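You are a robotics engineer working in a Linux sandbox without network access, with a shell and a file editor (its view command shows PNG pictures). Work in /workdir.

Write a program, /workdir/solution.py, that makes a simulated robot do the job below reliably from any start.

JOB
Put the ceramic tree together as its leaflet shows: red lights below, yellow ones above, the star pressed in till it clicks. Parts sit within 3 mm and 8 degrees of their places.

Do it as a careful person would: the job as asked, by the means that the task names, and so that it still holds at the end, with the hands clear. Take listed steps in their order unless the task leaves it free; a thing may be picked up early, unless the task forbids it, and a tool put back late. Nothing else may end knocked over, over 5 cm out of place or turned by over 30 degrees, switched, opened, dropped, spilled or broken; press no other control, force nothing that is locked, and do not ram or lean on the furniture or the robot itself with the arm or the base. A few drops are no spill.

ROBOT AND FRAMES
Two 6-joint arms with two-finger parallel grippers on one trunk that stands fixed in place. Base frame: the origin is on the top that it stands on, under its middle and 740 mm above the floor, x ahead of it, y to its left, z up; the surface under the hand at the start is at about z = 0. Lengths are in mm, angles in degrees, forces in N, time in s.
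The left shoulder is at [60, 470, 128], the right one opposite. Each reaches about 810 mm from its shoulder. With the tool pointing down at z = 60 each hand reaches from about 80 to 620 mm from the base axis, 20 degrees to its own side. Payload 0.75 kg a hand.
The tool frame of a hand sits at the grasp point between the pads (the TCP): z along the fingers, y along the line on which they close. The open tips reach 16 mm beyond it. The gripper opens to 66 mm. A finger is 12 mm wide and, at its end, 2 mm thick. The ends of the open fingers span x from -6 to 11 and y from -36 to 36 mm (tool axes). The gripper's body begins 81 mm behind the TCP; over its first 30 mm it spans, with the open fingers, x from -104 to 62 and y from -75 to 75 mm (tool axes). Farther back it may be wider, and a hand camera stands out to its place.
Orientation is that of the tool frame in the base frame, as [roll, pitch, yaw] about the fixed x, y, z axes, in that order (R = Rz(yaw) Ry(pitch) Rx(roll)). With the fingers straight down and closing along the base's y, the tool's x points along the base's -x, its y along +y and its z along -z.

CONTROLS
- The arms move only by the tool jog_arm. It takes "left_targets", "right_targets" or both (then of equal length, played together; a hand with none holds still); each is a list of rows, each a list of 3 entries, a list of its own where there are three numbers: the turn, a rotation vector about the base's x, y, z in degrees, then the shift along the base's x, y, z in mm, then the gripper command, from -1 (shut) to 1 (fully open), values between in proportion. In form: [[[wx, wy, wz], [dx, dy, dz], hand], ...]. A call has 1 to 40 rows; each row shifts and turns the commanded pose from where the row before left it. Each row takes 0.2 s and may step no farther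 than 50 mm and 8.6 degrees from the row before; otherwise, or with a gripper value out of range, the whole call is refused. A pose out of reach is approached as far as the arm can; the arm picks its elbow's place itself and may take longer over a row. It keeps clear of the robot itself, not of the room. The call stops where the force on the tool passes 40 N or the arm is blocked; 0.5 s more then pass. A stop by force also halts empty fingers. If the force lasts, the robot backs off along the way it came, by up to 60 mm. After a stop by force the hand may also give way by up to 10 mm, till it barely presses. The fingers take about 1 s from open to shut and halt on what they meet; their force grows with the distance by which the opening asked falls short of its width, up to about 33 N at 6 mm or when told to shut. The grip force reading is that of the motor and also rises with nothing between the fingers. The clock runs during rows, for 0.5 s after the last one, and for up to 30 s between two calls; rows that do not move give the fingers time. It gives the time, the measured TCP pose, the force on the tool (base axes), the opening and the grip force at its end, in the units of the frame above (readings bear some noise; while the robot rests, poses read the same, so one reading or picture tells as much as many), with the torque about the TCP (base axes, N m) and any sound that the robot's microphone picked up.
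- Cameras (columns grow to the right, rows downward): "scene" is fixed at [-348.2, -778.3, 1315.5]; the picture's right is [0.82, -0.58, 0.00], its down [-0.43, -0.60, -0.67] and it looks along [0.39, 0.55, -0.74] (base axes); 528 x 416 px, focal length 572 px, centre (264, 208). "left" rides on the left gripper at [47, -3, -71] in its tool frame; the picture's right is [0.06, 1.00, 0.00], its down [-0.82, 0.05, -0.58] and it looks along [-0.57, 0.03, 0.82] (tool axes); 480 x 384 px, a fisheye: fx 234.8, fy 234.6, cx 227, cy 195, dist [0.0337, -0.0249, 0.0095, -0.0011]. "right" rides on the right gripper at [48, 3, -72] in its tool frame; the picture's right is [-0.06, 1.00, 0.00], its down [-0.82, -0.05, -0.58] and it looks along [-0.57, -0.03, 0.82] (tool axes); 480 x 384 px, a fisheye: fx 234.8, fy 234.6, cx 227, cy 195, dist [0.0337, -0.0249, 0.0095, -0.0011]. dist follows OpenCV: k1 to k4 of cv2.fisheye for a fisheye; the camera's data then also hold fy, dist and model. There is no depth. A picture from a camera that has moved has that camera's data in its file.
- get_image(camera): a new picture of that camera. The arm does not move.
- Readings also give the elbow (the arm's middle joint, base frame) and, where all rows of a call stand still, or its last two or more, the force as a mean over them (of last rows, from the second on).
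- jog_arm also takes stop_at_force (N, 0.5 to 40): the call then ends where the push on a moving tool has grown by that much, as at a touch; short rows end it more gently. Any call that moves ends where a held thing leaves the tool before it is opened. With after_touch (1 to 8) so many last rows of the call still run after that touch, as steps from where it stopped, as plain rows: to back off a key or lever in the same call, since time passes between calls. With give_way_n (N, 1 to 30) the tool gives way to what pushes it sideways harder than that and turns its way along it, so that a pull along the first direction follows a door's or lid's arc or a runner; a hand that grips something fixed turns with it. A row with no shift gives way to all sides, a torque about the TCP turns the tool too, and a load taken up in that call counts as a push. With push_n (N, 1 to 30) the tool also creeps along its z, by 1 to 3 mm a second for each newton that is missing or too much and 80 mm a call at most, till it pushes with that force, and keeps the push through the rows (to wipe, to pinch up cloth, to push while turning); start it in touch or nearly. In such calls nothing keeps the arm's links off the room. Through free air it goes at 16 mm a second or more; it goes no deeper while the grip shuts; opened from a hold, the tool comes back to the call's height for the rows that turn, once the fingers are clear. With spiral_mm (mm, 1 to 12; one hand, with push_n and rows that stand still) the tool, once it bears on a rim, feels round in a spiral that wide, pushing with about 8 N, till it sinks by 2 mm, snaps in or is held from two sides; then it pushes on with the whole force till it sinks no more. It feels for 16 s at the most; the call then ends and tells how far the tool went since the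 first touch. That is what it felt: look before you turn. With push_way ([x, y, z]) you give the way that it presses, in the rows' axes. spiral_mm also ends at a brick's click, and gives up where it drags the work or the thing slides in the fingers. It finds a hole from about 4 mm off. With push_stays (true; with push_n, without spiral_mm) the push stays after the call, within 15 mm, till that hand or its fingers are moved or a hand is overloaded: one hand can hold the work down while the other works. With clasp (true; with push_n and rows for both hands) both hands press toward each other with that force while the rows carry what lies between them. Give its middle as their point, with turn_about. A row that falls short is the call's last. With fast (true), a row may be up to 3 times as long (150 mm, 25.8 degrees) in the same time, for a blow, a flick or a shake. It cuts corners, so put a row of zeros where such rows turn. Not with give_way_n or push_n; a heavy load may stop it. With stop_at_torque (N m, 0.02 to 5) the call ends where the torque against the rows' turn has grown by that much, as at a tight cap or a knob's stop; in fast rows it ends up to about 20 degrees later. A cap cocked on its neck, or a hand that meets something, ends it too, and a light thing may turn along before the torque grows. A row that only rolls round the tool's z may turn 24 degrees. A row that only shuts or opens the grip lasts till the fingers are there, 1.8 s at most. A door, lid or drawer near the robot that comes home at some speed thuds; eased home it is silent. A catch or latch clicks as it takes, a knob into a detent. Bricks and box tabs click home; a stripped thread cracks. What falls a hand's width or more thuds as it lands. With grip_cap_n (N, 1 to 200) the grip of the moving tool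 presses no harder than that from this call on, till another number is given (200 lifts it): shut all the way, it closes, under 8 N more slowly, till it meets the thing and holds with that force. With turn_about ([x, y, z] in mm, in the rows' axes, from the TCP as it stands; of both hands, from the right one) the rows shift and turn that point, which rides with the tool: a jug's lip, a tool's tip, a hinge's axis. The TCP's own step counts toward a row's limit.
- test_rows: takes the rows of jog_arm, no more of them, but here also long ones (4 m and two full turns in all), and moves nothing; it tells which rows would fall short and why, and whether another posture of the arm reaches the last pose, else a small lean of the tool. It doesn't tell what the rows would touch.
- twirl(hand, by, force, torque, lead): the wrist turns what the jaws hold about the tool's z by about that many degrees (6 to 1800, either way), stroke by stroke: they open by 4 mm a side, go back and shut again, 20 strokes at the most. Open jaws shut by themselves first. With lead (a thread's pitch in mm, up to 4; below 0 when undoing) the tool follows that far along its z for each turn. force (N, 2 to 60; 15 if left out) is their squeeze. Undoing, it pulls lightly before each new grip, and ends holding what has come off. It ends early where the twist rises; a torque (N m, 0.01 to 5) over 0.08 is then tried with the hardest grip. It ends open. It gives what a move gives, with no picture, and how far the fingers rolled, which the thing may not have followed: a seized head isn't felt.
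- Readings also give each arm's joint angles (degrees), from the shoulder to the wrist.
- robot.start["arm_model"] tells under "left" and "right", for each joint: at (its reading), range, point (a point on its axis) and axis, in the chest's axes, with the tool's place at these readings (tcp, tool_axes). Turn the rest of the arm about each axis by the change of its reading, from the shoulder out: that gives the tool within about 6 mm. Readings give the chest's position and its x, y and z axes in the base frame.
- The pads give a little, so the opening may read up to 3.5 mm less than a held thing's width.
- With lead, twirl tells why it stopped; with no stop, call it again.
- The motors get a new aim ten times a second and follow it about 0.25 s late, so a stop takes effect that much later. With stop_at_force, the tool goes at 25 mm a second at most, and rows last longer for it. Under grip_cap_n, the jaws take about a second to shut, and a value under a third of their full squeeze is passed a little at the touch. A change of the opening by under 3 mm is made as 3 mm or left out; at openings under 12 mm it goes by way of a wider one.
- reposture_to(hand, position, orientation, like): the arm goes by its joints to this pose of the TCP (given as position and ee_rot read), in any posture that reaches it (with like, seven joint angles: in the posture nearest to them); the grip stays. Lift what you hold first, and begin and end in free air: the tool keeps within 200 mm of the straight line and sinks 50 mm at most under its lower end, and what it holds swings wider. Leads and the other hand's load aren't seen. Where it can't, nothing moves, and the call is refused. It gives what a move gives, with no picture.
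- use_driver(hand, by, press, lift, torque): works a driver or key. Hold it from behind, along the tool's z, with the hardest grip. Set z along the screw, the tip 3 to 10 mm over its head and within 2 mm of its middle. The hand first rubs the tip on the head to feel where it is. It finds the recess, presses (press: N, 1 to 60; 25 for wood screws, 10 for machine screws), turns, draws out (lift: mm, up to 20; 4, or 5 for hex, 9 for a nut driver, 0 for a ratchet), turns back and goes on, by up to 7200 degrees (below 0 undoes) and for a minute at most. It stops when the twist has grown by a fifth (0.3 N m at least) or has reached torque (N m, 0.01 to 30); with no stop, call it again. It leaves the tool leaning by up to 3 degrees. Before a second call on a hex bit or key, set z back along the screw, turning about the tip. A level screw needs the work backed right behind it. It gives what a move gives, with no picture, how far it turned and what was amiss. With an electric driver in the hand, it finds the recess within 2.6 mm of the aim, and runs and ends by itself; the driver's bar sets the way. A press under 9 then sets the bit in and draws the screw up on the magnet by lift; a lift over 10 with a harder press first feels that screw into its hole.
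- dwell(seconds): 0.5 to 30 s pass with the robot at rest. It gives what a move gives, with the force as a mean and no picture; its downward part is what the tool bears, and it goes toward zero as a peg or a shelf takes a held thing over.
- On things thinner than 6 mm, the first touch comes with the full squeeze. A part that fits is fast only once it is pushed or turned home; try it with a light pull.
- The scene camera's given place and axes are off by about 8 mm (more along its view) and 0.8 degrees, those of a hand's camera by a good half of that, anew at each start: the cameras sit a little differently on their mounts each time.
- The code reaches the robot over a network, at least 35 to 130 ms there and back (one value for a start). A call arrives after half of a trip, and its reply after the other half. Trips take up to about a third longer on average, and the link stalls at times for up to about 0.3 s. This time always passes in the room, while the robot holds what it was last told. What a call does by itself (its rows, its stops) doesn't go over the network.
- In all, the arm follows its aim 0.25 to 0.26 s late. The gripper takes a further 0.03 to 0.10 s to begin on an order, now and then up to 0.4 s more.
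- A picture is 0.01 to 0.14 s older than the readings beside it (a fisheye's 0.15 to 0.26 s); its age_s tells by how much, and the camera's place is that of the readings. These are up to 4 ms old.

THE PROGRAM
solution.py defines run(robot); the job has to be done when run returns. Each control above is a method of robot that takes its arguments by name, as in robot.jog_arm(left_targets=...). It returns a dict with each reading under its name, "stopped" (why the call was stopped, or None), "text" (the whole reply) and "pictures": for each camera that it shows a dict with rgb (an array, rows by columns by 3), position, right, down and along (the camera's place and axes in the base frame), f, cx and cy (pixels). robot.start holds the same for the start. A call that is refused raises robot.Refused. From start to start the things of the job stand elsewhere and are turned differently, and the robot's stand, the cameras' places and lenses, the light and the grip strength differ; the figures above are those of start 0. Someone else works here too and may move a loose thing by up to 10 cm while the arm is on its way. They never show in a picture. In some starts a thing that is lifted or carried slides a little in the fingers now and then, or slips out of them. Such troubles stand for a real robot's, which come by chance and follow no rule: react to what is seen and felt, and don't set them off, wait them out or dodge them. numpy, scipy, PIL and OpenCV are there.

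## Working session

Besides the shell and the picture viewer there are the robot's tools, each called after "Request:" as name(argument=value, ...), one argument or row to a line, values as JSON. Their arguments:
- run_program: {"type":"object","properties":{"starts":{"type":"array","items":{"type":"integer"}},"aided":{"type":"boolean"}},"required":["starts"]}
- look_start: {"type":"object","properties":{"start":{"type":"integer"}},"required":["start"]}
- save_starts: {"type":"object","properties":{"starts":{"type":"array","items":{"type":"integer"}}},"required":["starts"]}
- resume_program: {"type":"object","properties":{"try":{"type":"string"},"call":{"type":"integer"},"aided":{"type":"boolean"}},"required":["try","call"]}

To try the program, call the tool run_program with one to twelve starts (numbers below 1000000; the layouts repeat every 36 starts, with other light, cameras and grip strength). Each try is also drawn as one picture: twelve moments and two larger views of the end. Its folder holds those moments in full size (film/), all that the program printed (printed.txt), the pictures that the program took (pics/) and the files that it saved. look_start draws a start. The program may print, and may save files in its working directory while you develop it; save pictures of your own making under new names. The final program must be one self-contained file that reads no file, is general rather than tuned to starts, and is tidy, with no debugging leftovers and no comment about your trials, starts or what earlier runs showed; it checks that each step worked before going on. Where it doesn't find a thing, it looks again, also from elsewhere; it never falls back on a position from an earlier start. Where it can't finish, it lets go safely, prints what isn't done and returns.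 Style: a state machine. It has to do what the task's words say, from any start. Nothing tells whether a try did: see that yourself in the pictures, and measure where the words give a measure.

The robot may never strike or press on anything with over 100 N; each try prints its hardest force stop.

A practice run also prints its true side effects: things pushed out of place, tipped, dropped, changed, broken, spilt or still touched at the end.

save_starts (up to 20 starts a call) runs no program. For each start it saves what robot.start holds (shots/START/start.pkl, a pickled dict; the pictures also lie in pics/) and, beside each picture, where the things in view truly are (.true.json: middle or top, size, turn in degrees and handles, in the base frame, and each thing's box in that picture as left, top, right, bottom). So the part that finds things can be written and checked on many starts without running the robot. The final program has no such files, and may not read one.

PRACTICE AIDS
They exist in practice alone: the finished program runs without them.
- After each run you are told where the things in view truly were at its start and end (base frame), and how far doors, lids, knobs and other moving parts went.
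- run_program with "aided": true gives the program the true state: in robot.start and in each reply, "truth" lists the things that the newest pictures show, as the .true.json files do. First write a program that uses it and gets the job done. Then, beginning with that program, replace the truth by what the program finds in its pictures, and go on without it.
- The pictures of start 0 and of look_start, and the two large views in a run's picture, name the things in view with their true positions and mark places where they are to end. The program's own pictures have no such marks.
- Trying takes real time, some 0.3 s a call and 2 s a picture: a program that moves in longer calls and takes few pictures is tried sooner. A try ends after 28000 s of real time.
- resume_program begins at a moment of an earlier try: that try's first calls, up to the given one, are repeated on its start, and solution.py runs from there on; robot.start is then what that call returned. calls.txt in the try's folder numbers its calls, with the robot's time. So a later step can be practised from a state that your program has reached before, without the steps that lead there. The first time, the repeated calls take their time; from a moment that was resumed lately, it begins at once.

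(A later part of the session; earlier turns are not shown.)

Request:
run_program(
  starts=[336,337,338,339,340,341,342,343,344,345,346,347],
)

```text
start 336: the program ran to its end; ended at 911 s after 535 calls; force stops 0; side effects: none; picture: runs/048_start336/film.png
truly, at the start (base frame, mm): tree base middle [320.0, 245.0, 26.0], turned -89.0 degrees; large tree tier middle [236.0, 443.0, 33.0], turned 5.0 degrees; red peg light middle [470.0, 248.0, 19.0], turned 174.0 degrees; red peg light middle [260.0, 142.0, 19.0], turned 143.0 degrees; red peg light middle [463.0, -65.0, 19.0], turned 152.0 degrees; medium tree tier middle [466.0, 71.0, 31.0], turned -104.0 degrees; yellow peg light middle [464.0, 203.0, 19.0], turned 24.0 degrees; yellow peg light middle [338.0, -170.0, 19.0], turned -178.0 degrees; yellow peg light middle [385.0, -132.0, 19.0], turned -162.0 degrees; small tree tier middle [457.0, 319.0, 30.0], turned 77.0 degrees; star middle [152.0, 2.0, 6.0], turned 127.0 degrees; clock back middle [365.0, -530.0, 28.0], turned -90.0 degrees; short teal ray middle [426.0, -280.0, 14.0], turned 90.0 degrees; short teal ray middle [332.0, -280.0, 14.0], turned 88.0 degrees; long brown ray middle [379.0, -266.0, 14.0], turned 90.0 degrees; ray rest middle [400.0, -275.0, 5.0], turned -90.0 degrees
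truly, at the end (base frame, mm): tree base middle [320.0, 245.0, 26.0], turned -89.0 degrees; large tree tier middle [320.0, 245.0, 69.0], turned -88.0 degrees; red peg light middle [322.0, 166.0, 72.0], turned 24.0 degrees; red peg light middle [399.0, 247.0, 72.0], turned 100.0 degrees; red peg light middle [241.0, 242.0, 72.0], turned 84.0 degrees; red peg light middle [317.0, 323.0, 72.0], turned 103.0 degrees; medium tree tier middle [319.0, 244.0, 117.0], turned 2.0 degrees; yellow peg light middle [358.0, 208.0, 122.0], turned 11.0 degrees; yellow peg light middle [283.0, 206.0, 122.0], turned -122.0 degrees; yellow peg light middle [281.0, 281.0, 122.0], turned -163.0 degrees; yellow peg light middle [356.0, 283.0, 122.0], turned 128.0 degrees; small tree tier middle [319.0, 244.0, 162.0], turned 92.0 degrees; star middle [319.0, 244.0, 211.0], turned 91.0 degrees; clock back middle [365.0, -530.0, 28.0], turned -90.0 degrees; short teal ray middle [332.0, -280.0, 14.0], turned 88.0 degrees; long brown ray middle [285.0, -266.0, 14.0], turned 88.0 degrees
large tier: it has swung in the fingers
The tree is put together.

start 337: the program ran to its end; ended at 1087 s after 654 calls; force stops 0; side effects: none; picture: runs/048_start337/film.png
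truly, at the start (base frame, mm): tree base middle [301.0, 250.0, 26.0], turned -96.0 degrees; large tree tier middle [351.0, 490.0, 33.0], turned 69.0 degrees; red peg light middle [181.0, -25.0, 19.0], turned -29.0 degrees; red peg light middle [171.0, 222.0, 19.0], turned -156.0 degrees; red peg light middle [393.0, -93.0, 19.0], turned -32.0 degrees; red peg light middle [407.0, 157.0, 19.0], turned 19.0 degrees; medium tree tier middle [464.0, 4.0, 31.0], turned 6.0 degrees; yellow peg light middle [491.0, 303.0, 19.0], turned 37.0 degrees; yellow peg light middle [358.0, -17.0, 19.0], turned -137.0 degrees; yellow peg light middle [452.0, -108.0, 19.0], turned 141.0 degrees; yellow peg light middle [329.0, -201.0, 19.0], turned 9.0 degrees; small tree tier middle [440.0, 238.0, 30.0], turned -176.0 degrees; star middle [127.0, 76.0, 6.0], turned 85.0 degrees; peg block middle [290.0, -25.0, 8.0], turned -90.0 degrees; long brown ray middle [286.0, -266.0, 14.0], turned 88.0 degrees; short teal ray middle [332.0, -280.0, 14.0], turned 88.0 degrees
truly, at the end (base frame, mm): tree base middle [301.0, 250.0, 26.0], turned -96.0 degrees; large tree tier middle [301.0, 251.0, 69.0], turned -6.0 degrees; red peg light middle [379.0, 242.0, 72.0], turned 114.0 degrees; red peg light middle [292.0, 172.0, 72.0], turned -104.0 degrees; red peg light middle [310.0, 329.0, 72.0], turned -90.0 degrees; red peg light middle [222.0, 260.0, 72.0], turned 88.0 degrees; medium tree tier middle [300.0, 251.0, 117.0], turned -7.0 degrees; yellow peg light middle [343.0, 284.0, 122.0], turned 171.0 degrees; yellow peg light middle [268.0, 294.0, 122.0], turned 3.0 degrees; yellow peg light middle [259.0, 219.0, 122.0], turned -136.0 degrees; yellow peg light middle [333.0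, 210.0, 122.0], turned -119.0 degrees; small tree tier middle [300.0, 252.0, 162.0], turned -97.0 degrees; star middle [300.0, 252.0, 211.0], turned -7.0 degrees; clock back middle [365.0, -530.0, 28.0], turned -90.0 degrees; short teal ray middle [332.0, -280.0, 14.0], turned 88.0 degrees; long brown ray middle [286.0, -266.0, 14.0], turned 88.0 degrees
red light: the stem missed the socket
yellow light: the stem missed the socket
yellow light: the stem missed the socket
small tier: the left arm stopped: stopped in row 7 (left hand): the held thing left the tool; the commanded pose is now the measured one
the small tier has slipped out of the fingers
The tree is put together.

start 338: the program ran to its end; ended at 982 s after 558 calls; force stops 0; side effects: none; picture: runs/048_start338/film.png
truly, at the start (base frame, mm): tree base middle [210.0, 74.0, 26.0], turned -105.0 degrees; large tree tier middle [197.0, 263.0, 33.0], turned -91.0 degrees; red peg light middle [340.0, -135.0, 19.0], turned -27.0 degrees; red peg light middle [109.0, -107.0, 19.0], turned 60.0 degrees; red peg light middle [322.0, 45.0, 19.0], turned 5.0 degrees; red peg light middle [342.0, 10.0, 19.0], turned 159.0 degrees; medium tree tier middle [444.0, -101.0, 31.0], turned -164.0 degrees; yellow peg light middle [344.0, 118.0, 19.0], turned -78.0 degrees; yellow peg light middle [504.0, 85.0, 19.0], turned -145.0 degrees; yellow peg light middle [175.0, -75.0, 19.0], turned -158.0 degrees; yellow peg light middle [431.0, 153.0, 19.0], turned -163.0 degrees; small tree tier middle [353.0, 199.0, 30.0], turned -88.0 degrees; star middle [298.0, -271.0, 6.0], turned 150.0 degrees; peg block middle [290.0, -125.0, 8.0], turned -90.0 degrees; long brown ray middle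 [285.0, -366.0, 14.0], turned 88.0 degrees; short teal ray middle [332.0, -380.0, 14.0], turned 88.0 degrees
truly, at the end (base frame, mm): tree base middle [210.0, 74.0, 26.0], turned -104.0 degrees; large tree tier middle [210.0, 74.0, 69.0], turned 165.0 degrees; red peg light middle [190.0, -3.0, 72.0], turned 45.0 degrees; red peg light middle [134.0, 94.0, 72.0], turned 174.0 degrees; red peg light middle [230.0, 150.0, 72.0], turned 26.0 degrees; medium tree tier middle [211.0, 74.0, 117.0], turned -105.0 degrees; yellow peg light middle [184.0, 120.0, 122.0], turned 158.0 degrees; yellow peg light middle [238.0, 28.0, 122.0], turned -67.0 degrees; yellow peg light middle [165.0, 47.0, 122.0], turned -127.0 degrees; small tree tier middle [210.0, 74.0, 162.0], turned 165.0 degrees; star middle [210.0, 74.0, 211.0], turned 76.0 degrees; short teal ray middle [332.0, -380.0, 14.0], turned 88.0 degrees; long brown ray middle [285.0, -366.0, 14.0], turned 88.0 degrees; clock back middle [365.0, -630.0, 28.0], turned -90.0 degrees; long brown ray middle [379.0, -366.0, 14.0], turned 90.0 degrees; short teal ray middle [426.0, -380.0, 14.0], turned 90.0 degrees
small tier: it has swung in the fingers
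The tree is put together.

start 339: the program ran to its end; ended at 935 s after 525 calls; force stops 0; side effects: none; picture: runs/048_start339/film.png
truly, at the start (base frame, mm): tree base middle [190.0, 296.0, 26.0], turned 54.0 degrees; large tree tier middle [267.0, 540.0, 33.0], turned 155.0 degrees; red peg light middle [356.0, 308.0, 19.0], turned 112.0 degrees; red peg light middle [108.0, 72.0, 19.0], turned 178.0 degrees; red peg light middle [373.0, 270.0, 19.0], turned 14.0 degrees; medium tree tier middle [488.0, 68.0, 31.0], turned -76.0 degrees; yellow peg light middle [280.0, 171.0, 19.0], turned -9.0 degrees; yellow peg light middle [217.0, -33.0, 19.0], turned -174.0 degrees; yellow peg light middle [306.0, 211.0, 19.0], turned -47.0 degrees; small tree tier middle [467.0, 429.0, 30.0], turned -77.0 degrees; star middle [372.0, 88.0, 6.0], turned 164.0 degrees; clock back middle [365.0, -480.0, 28.0], turned -90.0 degrees; clock leaflet middle [674.0, -510.0, 133.0], turned -90.0 degrees; short teal ray middle [426.0, -230.0, 14.0], turned 90.0 degrees; short teal ray middle [332.0, -230.0, 14.0], turned 88.0 degrees; long brown ray middle [379.0, -216.0, 14.0], turned 90.0 degrees
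truly, at the end (base frame, mm): large tree tier middle [190.0, 296.0, 69.0], turned 53.0 degrees; red peg light middle [253.0, 249.0, 72.0], turned -36.0 degrees; red peg light middle [142.0, 233.0, 72.0], turned -170.0 degrees; medium tree tier middle [190.0, 297.0, 117.0], turned -127.0 degrees; yellow peg light middle [197.0, 244.0, 122.0], turned -128.0 degrees; yellow peg light middle [243.0, 303.0, 122.0], turned 26.0 degrees; yellow peg light middle [184.0, 349.0, 122.0], turned -90.0 degrees; yellow peg light middle [137.0, 290.0, 122.0], turned -110.0 degrees; small tree tier middle [191.0, 297.0, 162.0], turned -38.0 degrees; star middle [191.0, 297.0, 211.0], turned -37.0 degrees; clock back middle [365.0, -480.0, 28.0], turned -90.0 degrees; clock dial middle [445.0, -715.0, 7.0], turned -115.0 degrees; short teal ray middle [332.0, -230.0, 14.0], turned 88.0 degrees; long brown ray middle [285.0, -216.0, 14.0], turned 88.0 degrees; long brown ray middle [379.0, -216.0, 14.0], turned 90.0 degrees; short teal ray middle [426.0, -230.0, 14.0], turned 90.0 degrees
star: it has swung in the fingers
The tree is put together.

start 340: the program ran to its end; ended at 903 s after 542 calls; force stops 0; side effects: none; picture: runs/048_start340/film.png
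truly, at the start (base frame, mm): tree base middle [231.0, 168.0, 26.0], turned -87.0 degrees; large tree tier middle [256.0, 488.0, 33.0], turned -50.0 degrees; red peg light middle [363.0, -27.0, 19.0], turned -154.0 degrees; red peg light middle [378.0, 270.0, 19.0], turned -56.0 degrees; red peg light middle [303.0, 295.0, 19.0], turned 23.0 degrees; red peg light middle [284.0, -155.0, 19.0], turned -112.0 degrees; medium tree tier middle [469.0, 129.0, 31.0], turned -43.0 degrees; yellow peg light middle [193.0, 54.0, 19.0], turned 64.0 degrees; yellow peg light middle [328.0, 109.0, 19.0], turned -38.0 degrees; yellow peg light middle [298.0, 326.0, 19.0], turned -95.0 degrees; yellow peg light middle [444.0, 0.0, 19.0], turned 64.0 degrees; small tree tier middle [505.0, 461.0, 30.0], turned -109.0 degrees; star middle [368.0, -107.0, 6.0], turned -69.0 degrees; clock back middle [365.0, -530.0, 28.0], turned -90.0 degrees; short teal ray middle [426.0, -280.0, 14.0], turned 90.0 degrees; short teal ray middle [332.0, -280.0, 14.0], turned 88.0 degrees
truly, at the end (base frame, mm): large tree tier middle [232.0, 167.0, 69.0], turned -178.0 degrees; red peg light middle [311.0, 170.0, 72.0], turned 74.0 degrees; red peg light middle [236.0, 88.0, 72.0], turned -84.0 degrees; red peg light middle [153.0, 163.0, 72.0], turned -64.0 degrees; medium tree tier middle [232.0, 167.0, 117.0], turned -89.0 degrees; yellow peg light middle [195.0, 128.0, 122.0], turned 52.0 degrees; yellow peg light middle [271.0, 131.0, 122.0], turned -53.0 degrees; yellow peg light middle [269.0, 205.0, 122.0], turned -104.0 degrees; yellow peg light middle [194.0, 203.0, 122.0], turned 80.0 degrees; small tree tier middle [232.0, 166.0, 162.0], turned -179.0 degrees; star middle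 [232.0, 166.0, 211.0], turned 2.0 degrees; clock back middle [365.0, -530.0, 28.0], turned -90.0 degrees; short teal ray middle [332.0, -280.0, 14.0], turned 88.0 degrees; long brown ray middle [285.0, -266.0, 14.0], turned 88.0 degrees; long brown ray middle [379.0, -266.0, 14.0], turned 90.0 degrees; short teal ray middle [426.0, -280.0, 14.0], turned 90.0 degrees
large tier: it has swung in the fingers
The tree is put together.

start 341: the program ran to its end; ended at 913 s after 518 calls; force stops 0; side effects: none; picture: runs/048_start341/film.png
truly, at the start (base frame, mm): tree base middle [222.0, 298.0, 26.0], turned -101.0 degrees; large tree tier middle [293.0, 536.0, 33.0], turned 0.0 degrees; red peg light middle [113.0, 245.0, 19.0], turned -138.0 degrees; red peg light middle [362.0, 159.0, 19.0], turned -177.0 degrees; red peg light middle [203.0, -122.0, 19.0], turned 51.0 degrees; red peg light middle [181.0, -22.0, 19.0], turned 25.0 degrees; medium tree tier middle [460.0, 87.0, 31.0], turned 166.0 degrees; yellow peg light middle [514.0, 252.0, 19.0], turned 100.0 degrees; yellow peg light middle [352.0, 5.0, 19.0], turned 142.0 degrees; yellow peg light middle [355.0, 111.0, 19.0], turned 102.0 degrees; yellow peg light middle [458.0, -62.0, 19.0], turned -47.0 degrees; small tree tier middle [488.0, 420.0, 30.0], turned -157.0 degrees; star middle [350.0, 218.0, 6.0], turned 151.0 degrees; clock back middle [365.0, -480.0, 28.0], turned -90.0 degrees; clock leaflet middle [674.0, -510.0, 133.0], turned -90.0 degrees; short teal ray middle [426.0, -230.0, 14.0], turned 90.0 degrees
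truly, at the end (base frame, mm): large tree tier middle [222.0, 297.0, 69.0], turned 169.0 degrees; red peg light middle [300.0, 282.0, 72.0], turned -1.0 degrees; red peg light middle [236.0, 375.0, 72.0], turned 4.0 degrees; red peg light middle [145.0, 311.0, 72.0], turned 17.0 degrees; medium tree tier middle [223.0, 297.0, 117.0], turned -101.0 degrees; yellow peg light middle [193.0, 340.0, 122.0], turned -137.0 degrees; yellow peg light middle [266.0, 326.0, 122.0], turned 145.0 degrees; yellow peg light middle [253.0, 253.0, 122.0], turned 104.0 degrees; small tree tier middle [223.0, 297.0, 162.0], turned 170.0 degrees; star middle [223.0, 297.0, 211.0], turned -10.0 degrees; clock back middle [365.0, -480.0, 28.0], turned -90.0 degrees; short teal ray middle [332.0, -230.0, 14.0], turned 88.0 degrees; clock dial middle [445.0, -715.0, 7.0], turned -115.0 degrees; long brown ray middle [285.0, -216.0, 14.0], turned 88.0 degrees; long brown ray middle [379.0, -216.0, 14.0], turned 90.0 degrees; short teal ray middle [426.0, -230.0, 14.0], turned 90.0 degrees
small tier: the small tier is not where it was
The tree is put together.

start 342: the program ran to its end; ended at 920 s after 553 calls; force stops 0; side effects: none; picture: runs/048_start342/film.png
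truly, at the start (base frame, mm): tree base middle [245.0, 282.0, 26.0], turned 126.0 degrees; large tree tier middle [244.0, 608.0, 33.0], turned -82.0 degrees; red peg light middle [186.0, 60.0, 19.0], turned -132.0 degrees; red peg light middle [423.0, 332.0, 19.0], turned -68.0 degrees; red peg light middle [93.0, 15.0, 19.0], turned 173.0 degrees; red peg light middle [499.0, 4.0, 19.0], turned 53.0 degrees; medium tree tier middle [453.0, 132.0, 31.0], turned 13.0 degrees; yellow peg light middle [379.0, 407.0, 19.0], turned -151.0 degrees; yellow peg light middle [221.0, -82.0, 19.0], turned 131.0 degrees; yellow peg light middle [390.0, -20.0, 19.0], turned 102.0 degrees; yellow peg light middle [374.0, 273.0, 19.0], turned -178.0 degrees; small tree tier middle [475.0, 417.0, 30.0], turned -76.0 degrees; star middle [170.0, 134.0, 6.0], turned -95.0 degrees; peg block middle [290.0, 75.0, 8.0], turned -90.0 degrees; long brown ray middle [285.0, -166.0, 14.0], turned 88.0 degrees; short teal ray middle [332.0, -180.0, 14.0], turned 88.0 degrees
truly, at the end (base frame, mm): large tree tier middle [245.0, 282.0, 69.0], turned 125.0 degrees; red peg light middle [291.0, 218.0, 72.0], turned 49.0 degrees; red peg light middle [181.0, 236.0, 72.0], turned -146.0 degrees; red peg light middle [309.0, 328.0, 72.0], turned 23.0 degrees; red peg light middle [199.0, 347.0, 72.0], turned 43.0 degrees; medium tree tier middle [245.0, 282.0, 117.0], turned 36.0 degrees; yellow peg light middle [297.0, 274.0, 122.0], turned 72.0 degrees; yellow peg light middle [193.0, 291.0, 122.0], turned 113.0 degrees; yellow peg light middle [236.0, 230.0, 122.0], turned 63.0 degrees; small tree tier middle [245.0, 282.0, 162.0], turned -54.0 degrees; star middle [245.0, 282.0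, 211.0], turned 125.0 degrees; clock back middle [365.0, -430.0, 28.0], turned -90.0 degrees; clock dial middle [445.0, -665.0, 7.0], turned -115.0 degrees; short teal ray middle [332.0, -180.0, 14.0], turned 88.0 degrees; clock leaflet middle [674.0, -460.0, 133.0], turned -90.0 degrees; long brown ray middle [285.0, -166.0, 14.0], turned 88.0 degrees
red light: the stem missed the socket
The tree is put together.

start 343: the program ran to its end; ended at 1283 s after 710 calls; force stops 0; side effects: none; picture: runs/048_start343/film.png
truly, at the start (base frame, mm): tree base middle [439.0, 193.0, 26.0], turned 4.0 degrees; large tree tier middle [358.0, 445.0, 33.0], turned 122.0 degrees; red peg light middle [494.0, -234.0, 19.0], turned -62.0 degrees; red peg light middle [176.0, -141.0, 19.0], turned -121.0 degrees; red peg light middle [333.0, -276.0, 19.0], turned -24.0 degrees; medium tree tier middle [428.0, -24.0, 31.0], turned -90.0 degrees; yellow peg light middle [154.0, 0.0, 19.0], turned -108.0 degrees; yellow peg light middle [184.0, -182.0, 19.0], turned -131.0 degrees; yellow peg light middle [451.0, -169.0, 19.0], turned 150.0 degrees; yellow peg light middle [550.0, -30.0, 19.0], turned -75.0 degrees; small tree tier middle [232.0, 226.0, 30.0], turned -93.0 degrees; star middle [283.0, 42.0, 6.0], turned 150.0 degrees; peg block middle [285.0, -111.0, 8.0], turned -89.0 degrees; long brown ray middle [285.0, -366.0, 14.0], turned 88.0 degrees; long brown ray middle [379.0, -366.0, 14.0], turned 90.0 degrees; short teal ray middle [332.0, -380.0, 14.0], turned 88.0 degrees
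truly, at the end (base frame, mm): tree base middle [439.0, 193.0, 26.0], turned 4.0 degrees; large tree tier middle [439.0, 194.0, 69.0], turned 4.0 degrees; red peg light middle [433.0, 272.0, 72.0], turned 83.0 degrees; red peg light middle [445.0, 115.0, 72.0], turned 15.0 degrees; red peg light middle [517.0, 200.0, 72.0], turned 71.0 degrees; red peg light middle [360.0, 188.0, 72.0], turned 106.0 degrees; medium tree tier middle [438.0, 194.0, 117.0], turned -85.0 degrees; yellow peg light middle [472.0, 234.0, 122.0], turned -43.0 degrees; yellow peg light middle [398.0, 228.0, 122.0], turned -92.0 degrees; yellow peg light middle [404.0, 154.0, 122.0], turned -19.0 degrees; yellow peg light middle [479.0, 160.0, 122.0], turned 15.0 degrees; small tree tier middle [438.0, 194.0, 162.0], turned -85.0 degrees; star middle [438.0, 194.0, 211.0], turned 96.0 degrees; short teal ray middle [332.0, -380.0, 14.0], turned 88.0 degrees; long brown ray middle [285.0, -366.0, 14.0], turned 88.0 degrees; clock back middle [365.0, -630.0, 28.0], turned -90.0 degrees
The tree is put together.

start 344: the program ran to its end; ended at 911 s after 547 calls; force stops 0; side effects: none; picture: runs/048_start344/film.png
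truly, at the start (base frame, mm): tree base middle [296.0, 383.0, 26.0], turned 105.0 degrees; large tree tier middle [183.0, 657.0, 33.0], turned 33.0 degrees; red peg light middle [411.0, 324.0, 19.0], turned 115.0 degrees; red peg light middle [111.0, 252.0, 19.0], turned 35.0 degrees; red peg light middle [186.0, 394.0, 19.0], turned 44.0 degrees; red peg light middle [275.0, -43.0, 19.0], turned -106.0 degrees; medium tree tier middle [404.0, 159.0, 31.0], turned -20.0 degrees; yellow peg light middle [57.0, 274.0, 19.0], turned 50.0 degrees; yellow peg light middle [468.0, 440.0, 19.0], turned -50.0 degrees; yellow peg light middle [202.0, 255.0, 19.0], turned 52.0 degrees; yellow peg light middle [384.0, 38.0, 19.0], turned 15.0 degrees; small tree tier middle [433.0, 528.0, 30.0], turned -72.0 degrees; star middle [319.0, -17.0, 6.0], turned 126.0 degrees; clock back middle [315.0, -380.0, 28.0], turned -90.0 degrees; clock dial middle [395.0, -615.0, 7.0], turned -115.0 degrees; clock leaflet middle [624.0, -410.0, 133.0], turned -90.0 degrees
truly, at the end (base frame, mm): large tree tier middle [296.0, 383.0, 69.0], turned -75.0 degrees; red peg light middle [276.0, 459.0, 72.0], turned -155.0 degrees; red peg light middle [219.0, 362.0, 72.0], turned -94.0 degrees; red peg light middle [373.0, 403.0, 72.0], turned -106.0 degrees; medium tree tier middle [296.0, 383.0, 117.0], turned -74.0 degrees; yellow peg light middle [250.0, 409.0, 122.0], turned 17.0 degrees; yellow peg light middle [270.0, 337.0, 122.0], turned 143.0 degrees; yellow peg light middle [322.0, 429.0, 122.0], turned -92.0 degrees; small tree tier middle [297.0, 384.0, 162.0], turned -165.0 degrees; star middle [297.0, 384.0, 211.0], turned 105.0 degrees; peg block middle [240.0, 125.0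, 8.0], turned -90.0 degrees; clock back middle [315.0, -380.0, 28.0], turned -90.0 degrees; clock dial middle [395.0, -615.0, 7.0], turned -115.0 degrees; long brown ray middle [329.0, -116.0, 14.0], turned 90.0 degrees; clock leaflet middle [624.0, -410.0, 133.0], turned -90.0 degrees; long brown ray middle [235.0, -116.0, 14.0], turned 88.0 degrees
The tree is put together.

start 345: the program ran to its end; ended at 924 s after 538 calls; force stops 0; side effects: none; picture: runs/048_start345/film.png
truly, at the start (base frame, mm): tree base middle [176.0, 136.0, 26.0], turned -47.0 degrees; large tree tier middle [289.0, 369.0, 33.0], turned -103.0 degrees; red peg light middle [371.0, 193.0, 19.0], turned -44.0 degrees; red peg light middle [314.0, 149.0, 19.0], turned 172.0 degrees; red peg light middle [426.0, 158.0, 19.0], turned -170.0 degrees; red peg light middle [432.0, -171.0, 19.0], turned 169.0 degrees; medium tree tier middle [429.0, 7.0, 31.0], turned 3.0 degrees; yellow peg light middle [326.0, 100.0, 19.0], turned -154.0 degrees; yellow peg light middle [363.0, -126.0, 19.0], turned 98.0 degrees; yellow peg light middle [202.0, -228.0, 19.0], turned 49.0 degrees; yellow peg light middle [475.0, 133.0, 19.0], turned -60.0 degrees; small tree tier middle [496.0, 251.0, 30.0], turned 126.0 degrees; star middle [214.0, -84.0, 6.0], turned -85.0 degrees; peg block middle [290.0, -75.0, 8.0], turned -90.0 degrees; long brown ray middle [379.0, -316.0, 14.0], turned 90.0 degrees; long brown ray middle [286.0, -316.0, 14.0], turned 88.0 degrees
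truly, at the end (base frame, mm): large tree tier middle [176.0, 137.0, 69.0], turned 133.0 degrees; red peg light middle [230.0, 79.0, 72.0], turned 70.0 degrees; red peg light middle [234.0, 190.0, 72.0], turned 151.0 degrees; red peg light middle [118.0, 84.0, 72.0], turned -128.0 degrees; red peg light middle [123.0, 195.0, 72.0], turned -93.0 degrees; medium tree tier middle [176.0, 137.0, 117.0], turned -47.0 degrees; yellow peg light middle [229.0, 136.0, 122.0], turned -151.0 degrees; yellow peg light middle [177.0, 189.0, 122.0], turned 63.0 degrees; yellow peg light middle [123.0, 138.0, 122.0], turned 125.0 degrees; yellow peg light middle [174.0, 84.0, 122.0], turned 132.0 degrees; small tree tier middle [176.0, 138.0, 162.0], turned 44.0 degrees; star middle [176.0, 138.0, 211.0], turned -46.0 degrees; clock back middle [366.0, -580.0, 28.0], turned -90.0 degrees; short teal ray middle [332.0, -330.0, 14.0], turned 88.0 degrees; long brown ray middle [286.0, -316.0, 14.0], turned 88.0 degrees; long brown ray middle [379.0, -316.0, 14.0], turned 90.0 degrees
The tree is put together.

start 346: the program ran to its end; ended at 1081 s after 595 calls; force stops 0; side effects: none; picture: runs/048_start346/film.png
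truly, at the start (base frame, mm): tree base middle [262.0, 144.0, 26.0], turned 84.0 degrees; large tree tier middle [269.0, 416.0, 33.0], turned 118.0 degrees; red peg light middle [143.0, 169.0, 19.0], turned -136.0 degrees; red peg light middle [219.0, 257.0, 19.0], turned 100.0 degrees; red peg light middle [272.0, 41.0, 19.0], turned 145.0 degrees; red peg light middle [172.0, 25.0, 19.0], turned -81.0 degrees; medium tree tier middle [369.0, -161.0, 31.0], turned -25.0 degrees; yellow peg light middle [11.0, -170.0, 19.0], turned -55.0 degrees; yellow peg light middle [218.0, -123.0, 25.0], turned 85.0 degrees; yellow peg light middle [141.0, 94.0, 19.0], turned -144.0 degrees; yellow peg light middle [236.0, -267.0, 19.0], turned 101.0 degrees; small tree tier middle [393.0, 146.0, 30.0], turned -78.0 degrees; star middle [336.0, -37.0, 6.0], turned 91.0 degrees; peg block middle [199.0, -131.0, 8.0], turned -90.0 degrees; tree leaflet middle [574.0, 80.0, 133.0], turned -90.0 degrees; long brown ray middle [373.0, -366.0, 14.0], turned 92.0 degrees
truly, at the end (base frame, mm): tree base middle [262.0, 144.0, 26.0], turned 84.0 degrees; large tree tier middle [262.0, 144.0, 69.0], turned 175.0 degrees; red peg light middle [184.0, 152.0, 72.0], turned -122.0 degrees; red peg light middle [255.0, 65.0, 72.0], turned -108.0 degrees; red peg light middle [341.0, 136.0, 72.0], turned -143.0 degrees; medium tree tier middle [262.0, 144.0, 117.0], turned 84.0 degrees; yellow peg light middle [229.0, 185.0, 122.0], turned 44.0 degrees; yellow peg light middle [296.0, 103.0, 122.0], turned -65.0 degrees; yellow peg light middle [221.0, 110.0, 122.0], turned -136.0 degrees; small tree tier middle [262.0, 143.0, 162.0], turned 174.0 degrees; star middle [262.0, 143.0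, 211.0], turned 174.0 degrees; short teal ray middle [326.0, -380.0, 14.0], turned 90.0 degrees; long brown ray middle [279.0, -366.0, 14.0], turned 90.0 degrees; short teal ray middle [232.0, -380.0, 14.0], turned 88.0 degrees; clock back middle [265.0, -630.0, 28.0], turned -90.0 degrees; ray rest middle [300.0, -375.0, 5.0], turned -90.0 degrees
The tree is put together.

start 347: the program ran to its end; ended at 1081 s after 610 calls; force stops 0; side effects: none; picture: runs/048_start347/film.png
truly, at the start (base frame, mm): tree base middle [351.0, 133.0, 26.0], turned -78.0 degrees; large tree tier middle [272.0, 329.0, 33.0], turned 176.0 degrees; red peg light middle [482.0, 116.0, 19.0], turned -131.0 degrees; red peg light middle [129.0, -225.0, 19.0], turned 84.0 degrees; red peg light middle [213.0, 186.0, 19.0], turned -27.0 degrees; red peg light middle [361.0, -2.0, 19.0], turned -97.0 degrees; medium tree tier middle [471.0, -90.0, 31.0], turned 34.0 degrees; yellow peg light middle [498.0, -250.0, 19.0], turned -47.0 degrees; yellow peg light middle [489.0, 154.0, 19.0], turned 79.0 degrees; yellow peg light middle [146.0, 91.0, 19.0], turned -19.0 degrees; small tree tier middle [489.0, 282.0, 30.0], turned -126.0 degrees; star middle [223.0, 115.0, 6.0], turned 132.0 degrees; peg block middle [290.0, -125.0, 8.0], turned -90.0 degrees; long brown ray middle [286.0, -366.0, 14.0], turned 88.0 degrees; long brown ray middle [379.0, -366.0, 14.0], turned 90.0 degrees; short teal ray middle [332.0, -380.0, 14.0], turned 88.0 degrees
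truly, at the end (base frame, mm): tree base middle [351.0, 133.0, 26.0], turned -78.0 degrees; large tree tier middle [351.0, 134.0, 69.0], turned 102.0 degrees; red peg light middle [368.0, 56.0, 72.0], turned 156.0 degrees; red peg light middle [429.0, 150.0, 72.0], turned -155.0 degrees; red peg light middle [274.0, 118.0, 72.0], turned -30.0 degrees; medium tree tier middle [351.0, 134.0, 117.0], turned 12.0 degrees; yellow peg light middle [396.0, 106.0, 122.0], turned -33.0 degrees; yellow peg light middle [307.0, 162.0, 122.0], turned 144.0 degrees; yellow peg light middle [323.0, 89.0, 122.0], turned -76.0 degrees; small tree tier middle [350.0, 134.0, 162.0], turned -168.0 degrees; star middle [350.0, 134.0, 211.0], turned 101.0 degrees; short teal ray middle [332.0, -380.0, 14.0], turned 88.0 degrees; long brown ray middle [286.0, -366.0, 14.0], turned 88.0 degrees; long brown ray middle [379.0, -366.0, 14.0], turned 90.0 degrees; clock back middle [366.0, -630.0, 28.0], turned -90.0 degrees; short teal ray middle [426.0, -380.0, 14.0], turned 90.0 degrees
The tree is put together.
```

```bash
cd /workdir && cat endw.py endv.py; ls runs/048_start339/pics | tail -8; ls runs/048_start339/film
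```

```text
import sys,glob,cv2,numpy as np
rows=[]
for d in sys.argv[1:]:
    P=sorted(glob.glob(f'runs/{d}/pics/*.png'),key=lambda p:int(p.split('/')[-1].split('_')[0]))
    t=[]
    for p in P[-4:]:
        im=cv2.imread(p); cv2.putText(im,d[-3:]+' '+p.split('/')[-1][:3],(5,25),0,0.8,(0,0,255),2); t.append(im)
    rows.append(np.hstack(t))
cv2.imwrite('tmp/a.png',np.vstack(rows))
import sys,glob,cv2,numpy as np
tiles=[]
for d in sorted(glob.glob(f'runs/{sys.argv[1]}_start*')):
    P=sorted(glob.glob(d+'/pics/*.png'),key=lambda p:int(p.split('/')[-1].split('_')[0]))
    im=cv2.imread(P[-int(sys.argv[2]) if len(sys.argv)>2 else -1]); cv2.putText(im,d[-3:],(5,25),0,0.9,(0,0,255),2); tiles.append(im)
while len(tiles)%4: tiles.append(0*tiles[0])
cv2.imwrite('tmp/a.png',np.vstack([np.hstack(tiles[i:i+4]) for i in range(0,len(tiles),4)]))
564_left.json
564_left.png
566_left.json
566_left.png
568_left.json
568_left.png
570_left.json
570_left.png
00_0s.png
01_38s.png
02_96s.png
03_127s.png
04_162s.png
05_208s.png
06_298s.png
07_374s.png
08_462s.png
09_577s.png
10_802s.png
11_935s.png
```

```bash
cd /workdir && python3 endw.py 048_start338 048_start339 048_start340 048_start341 && cp tmp/a.png tmp/a1.png && python3 endw.py 048_start342 048_start344 048_start346 048_start347 && cp tmp/a.png tmp/a2.png
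```

```text
(no output)
```

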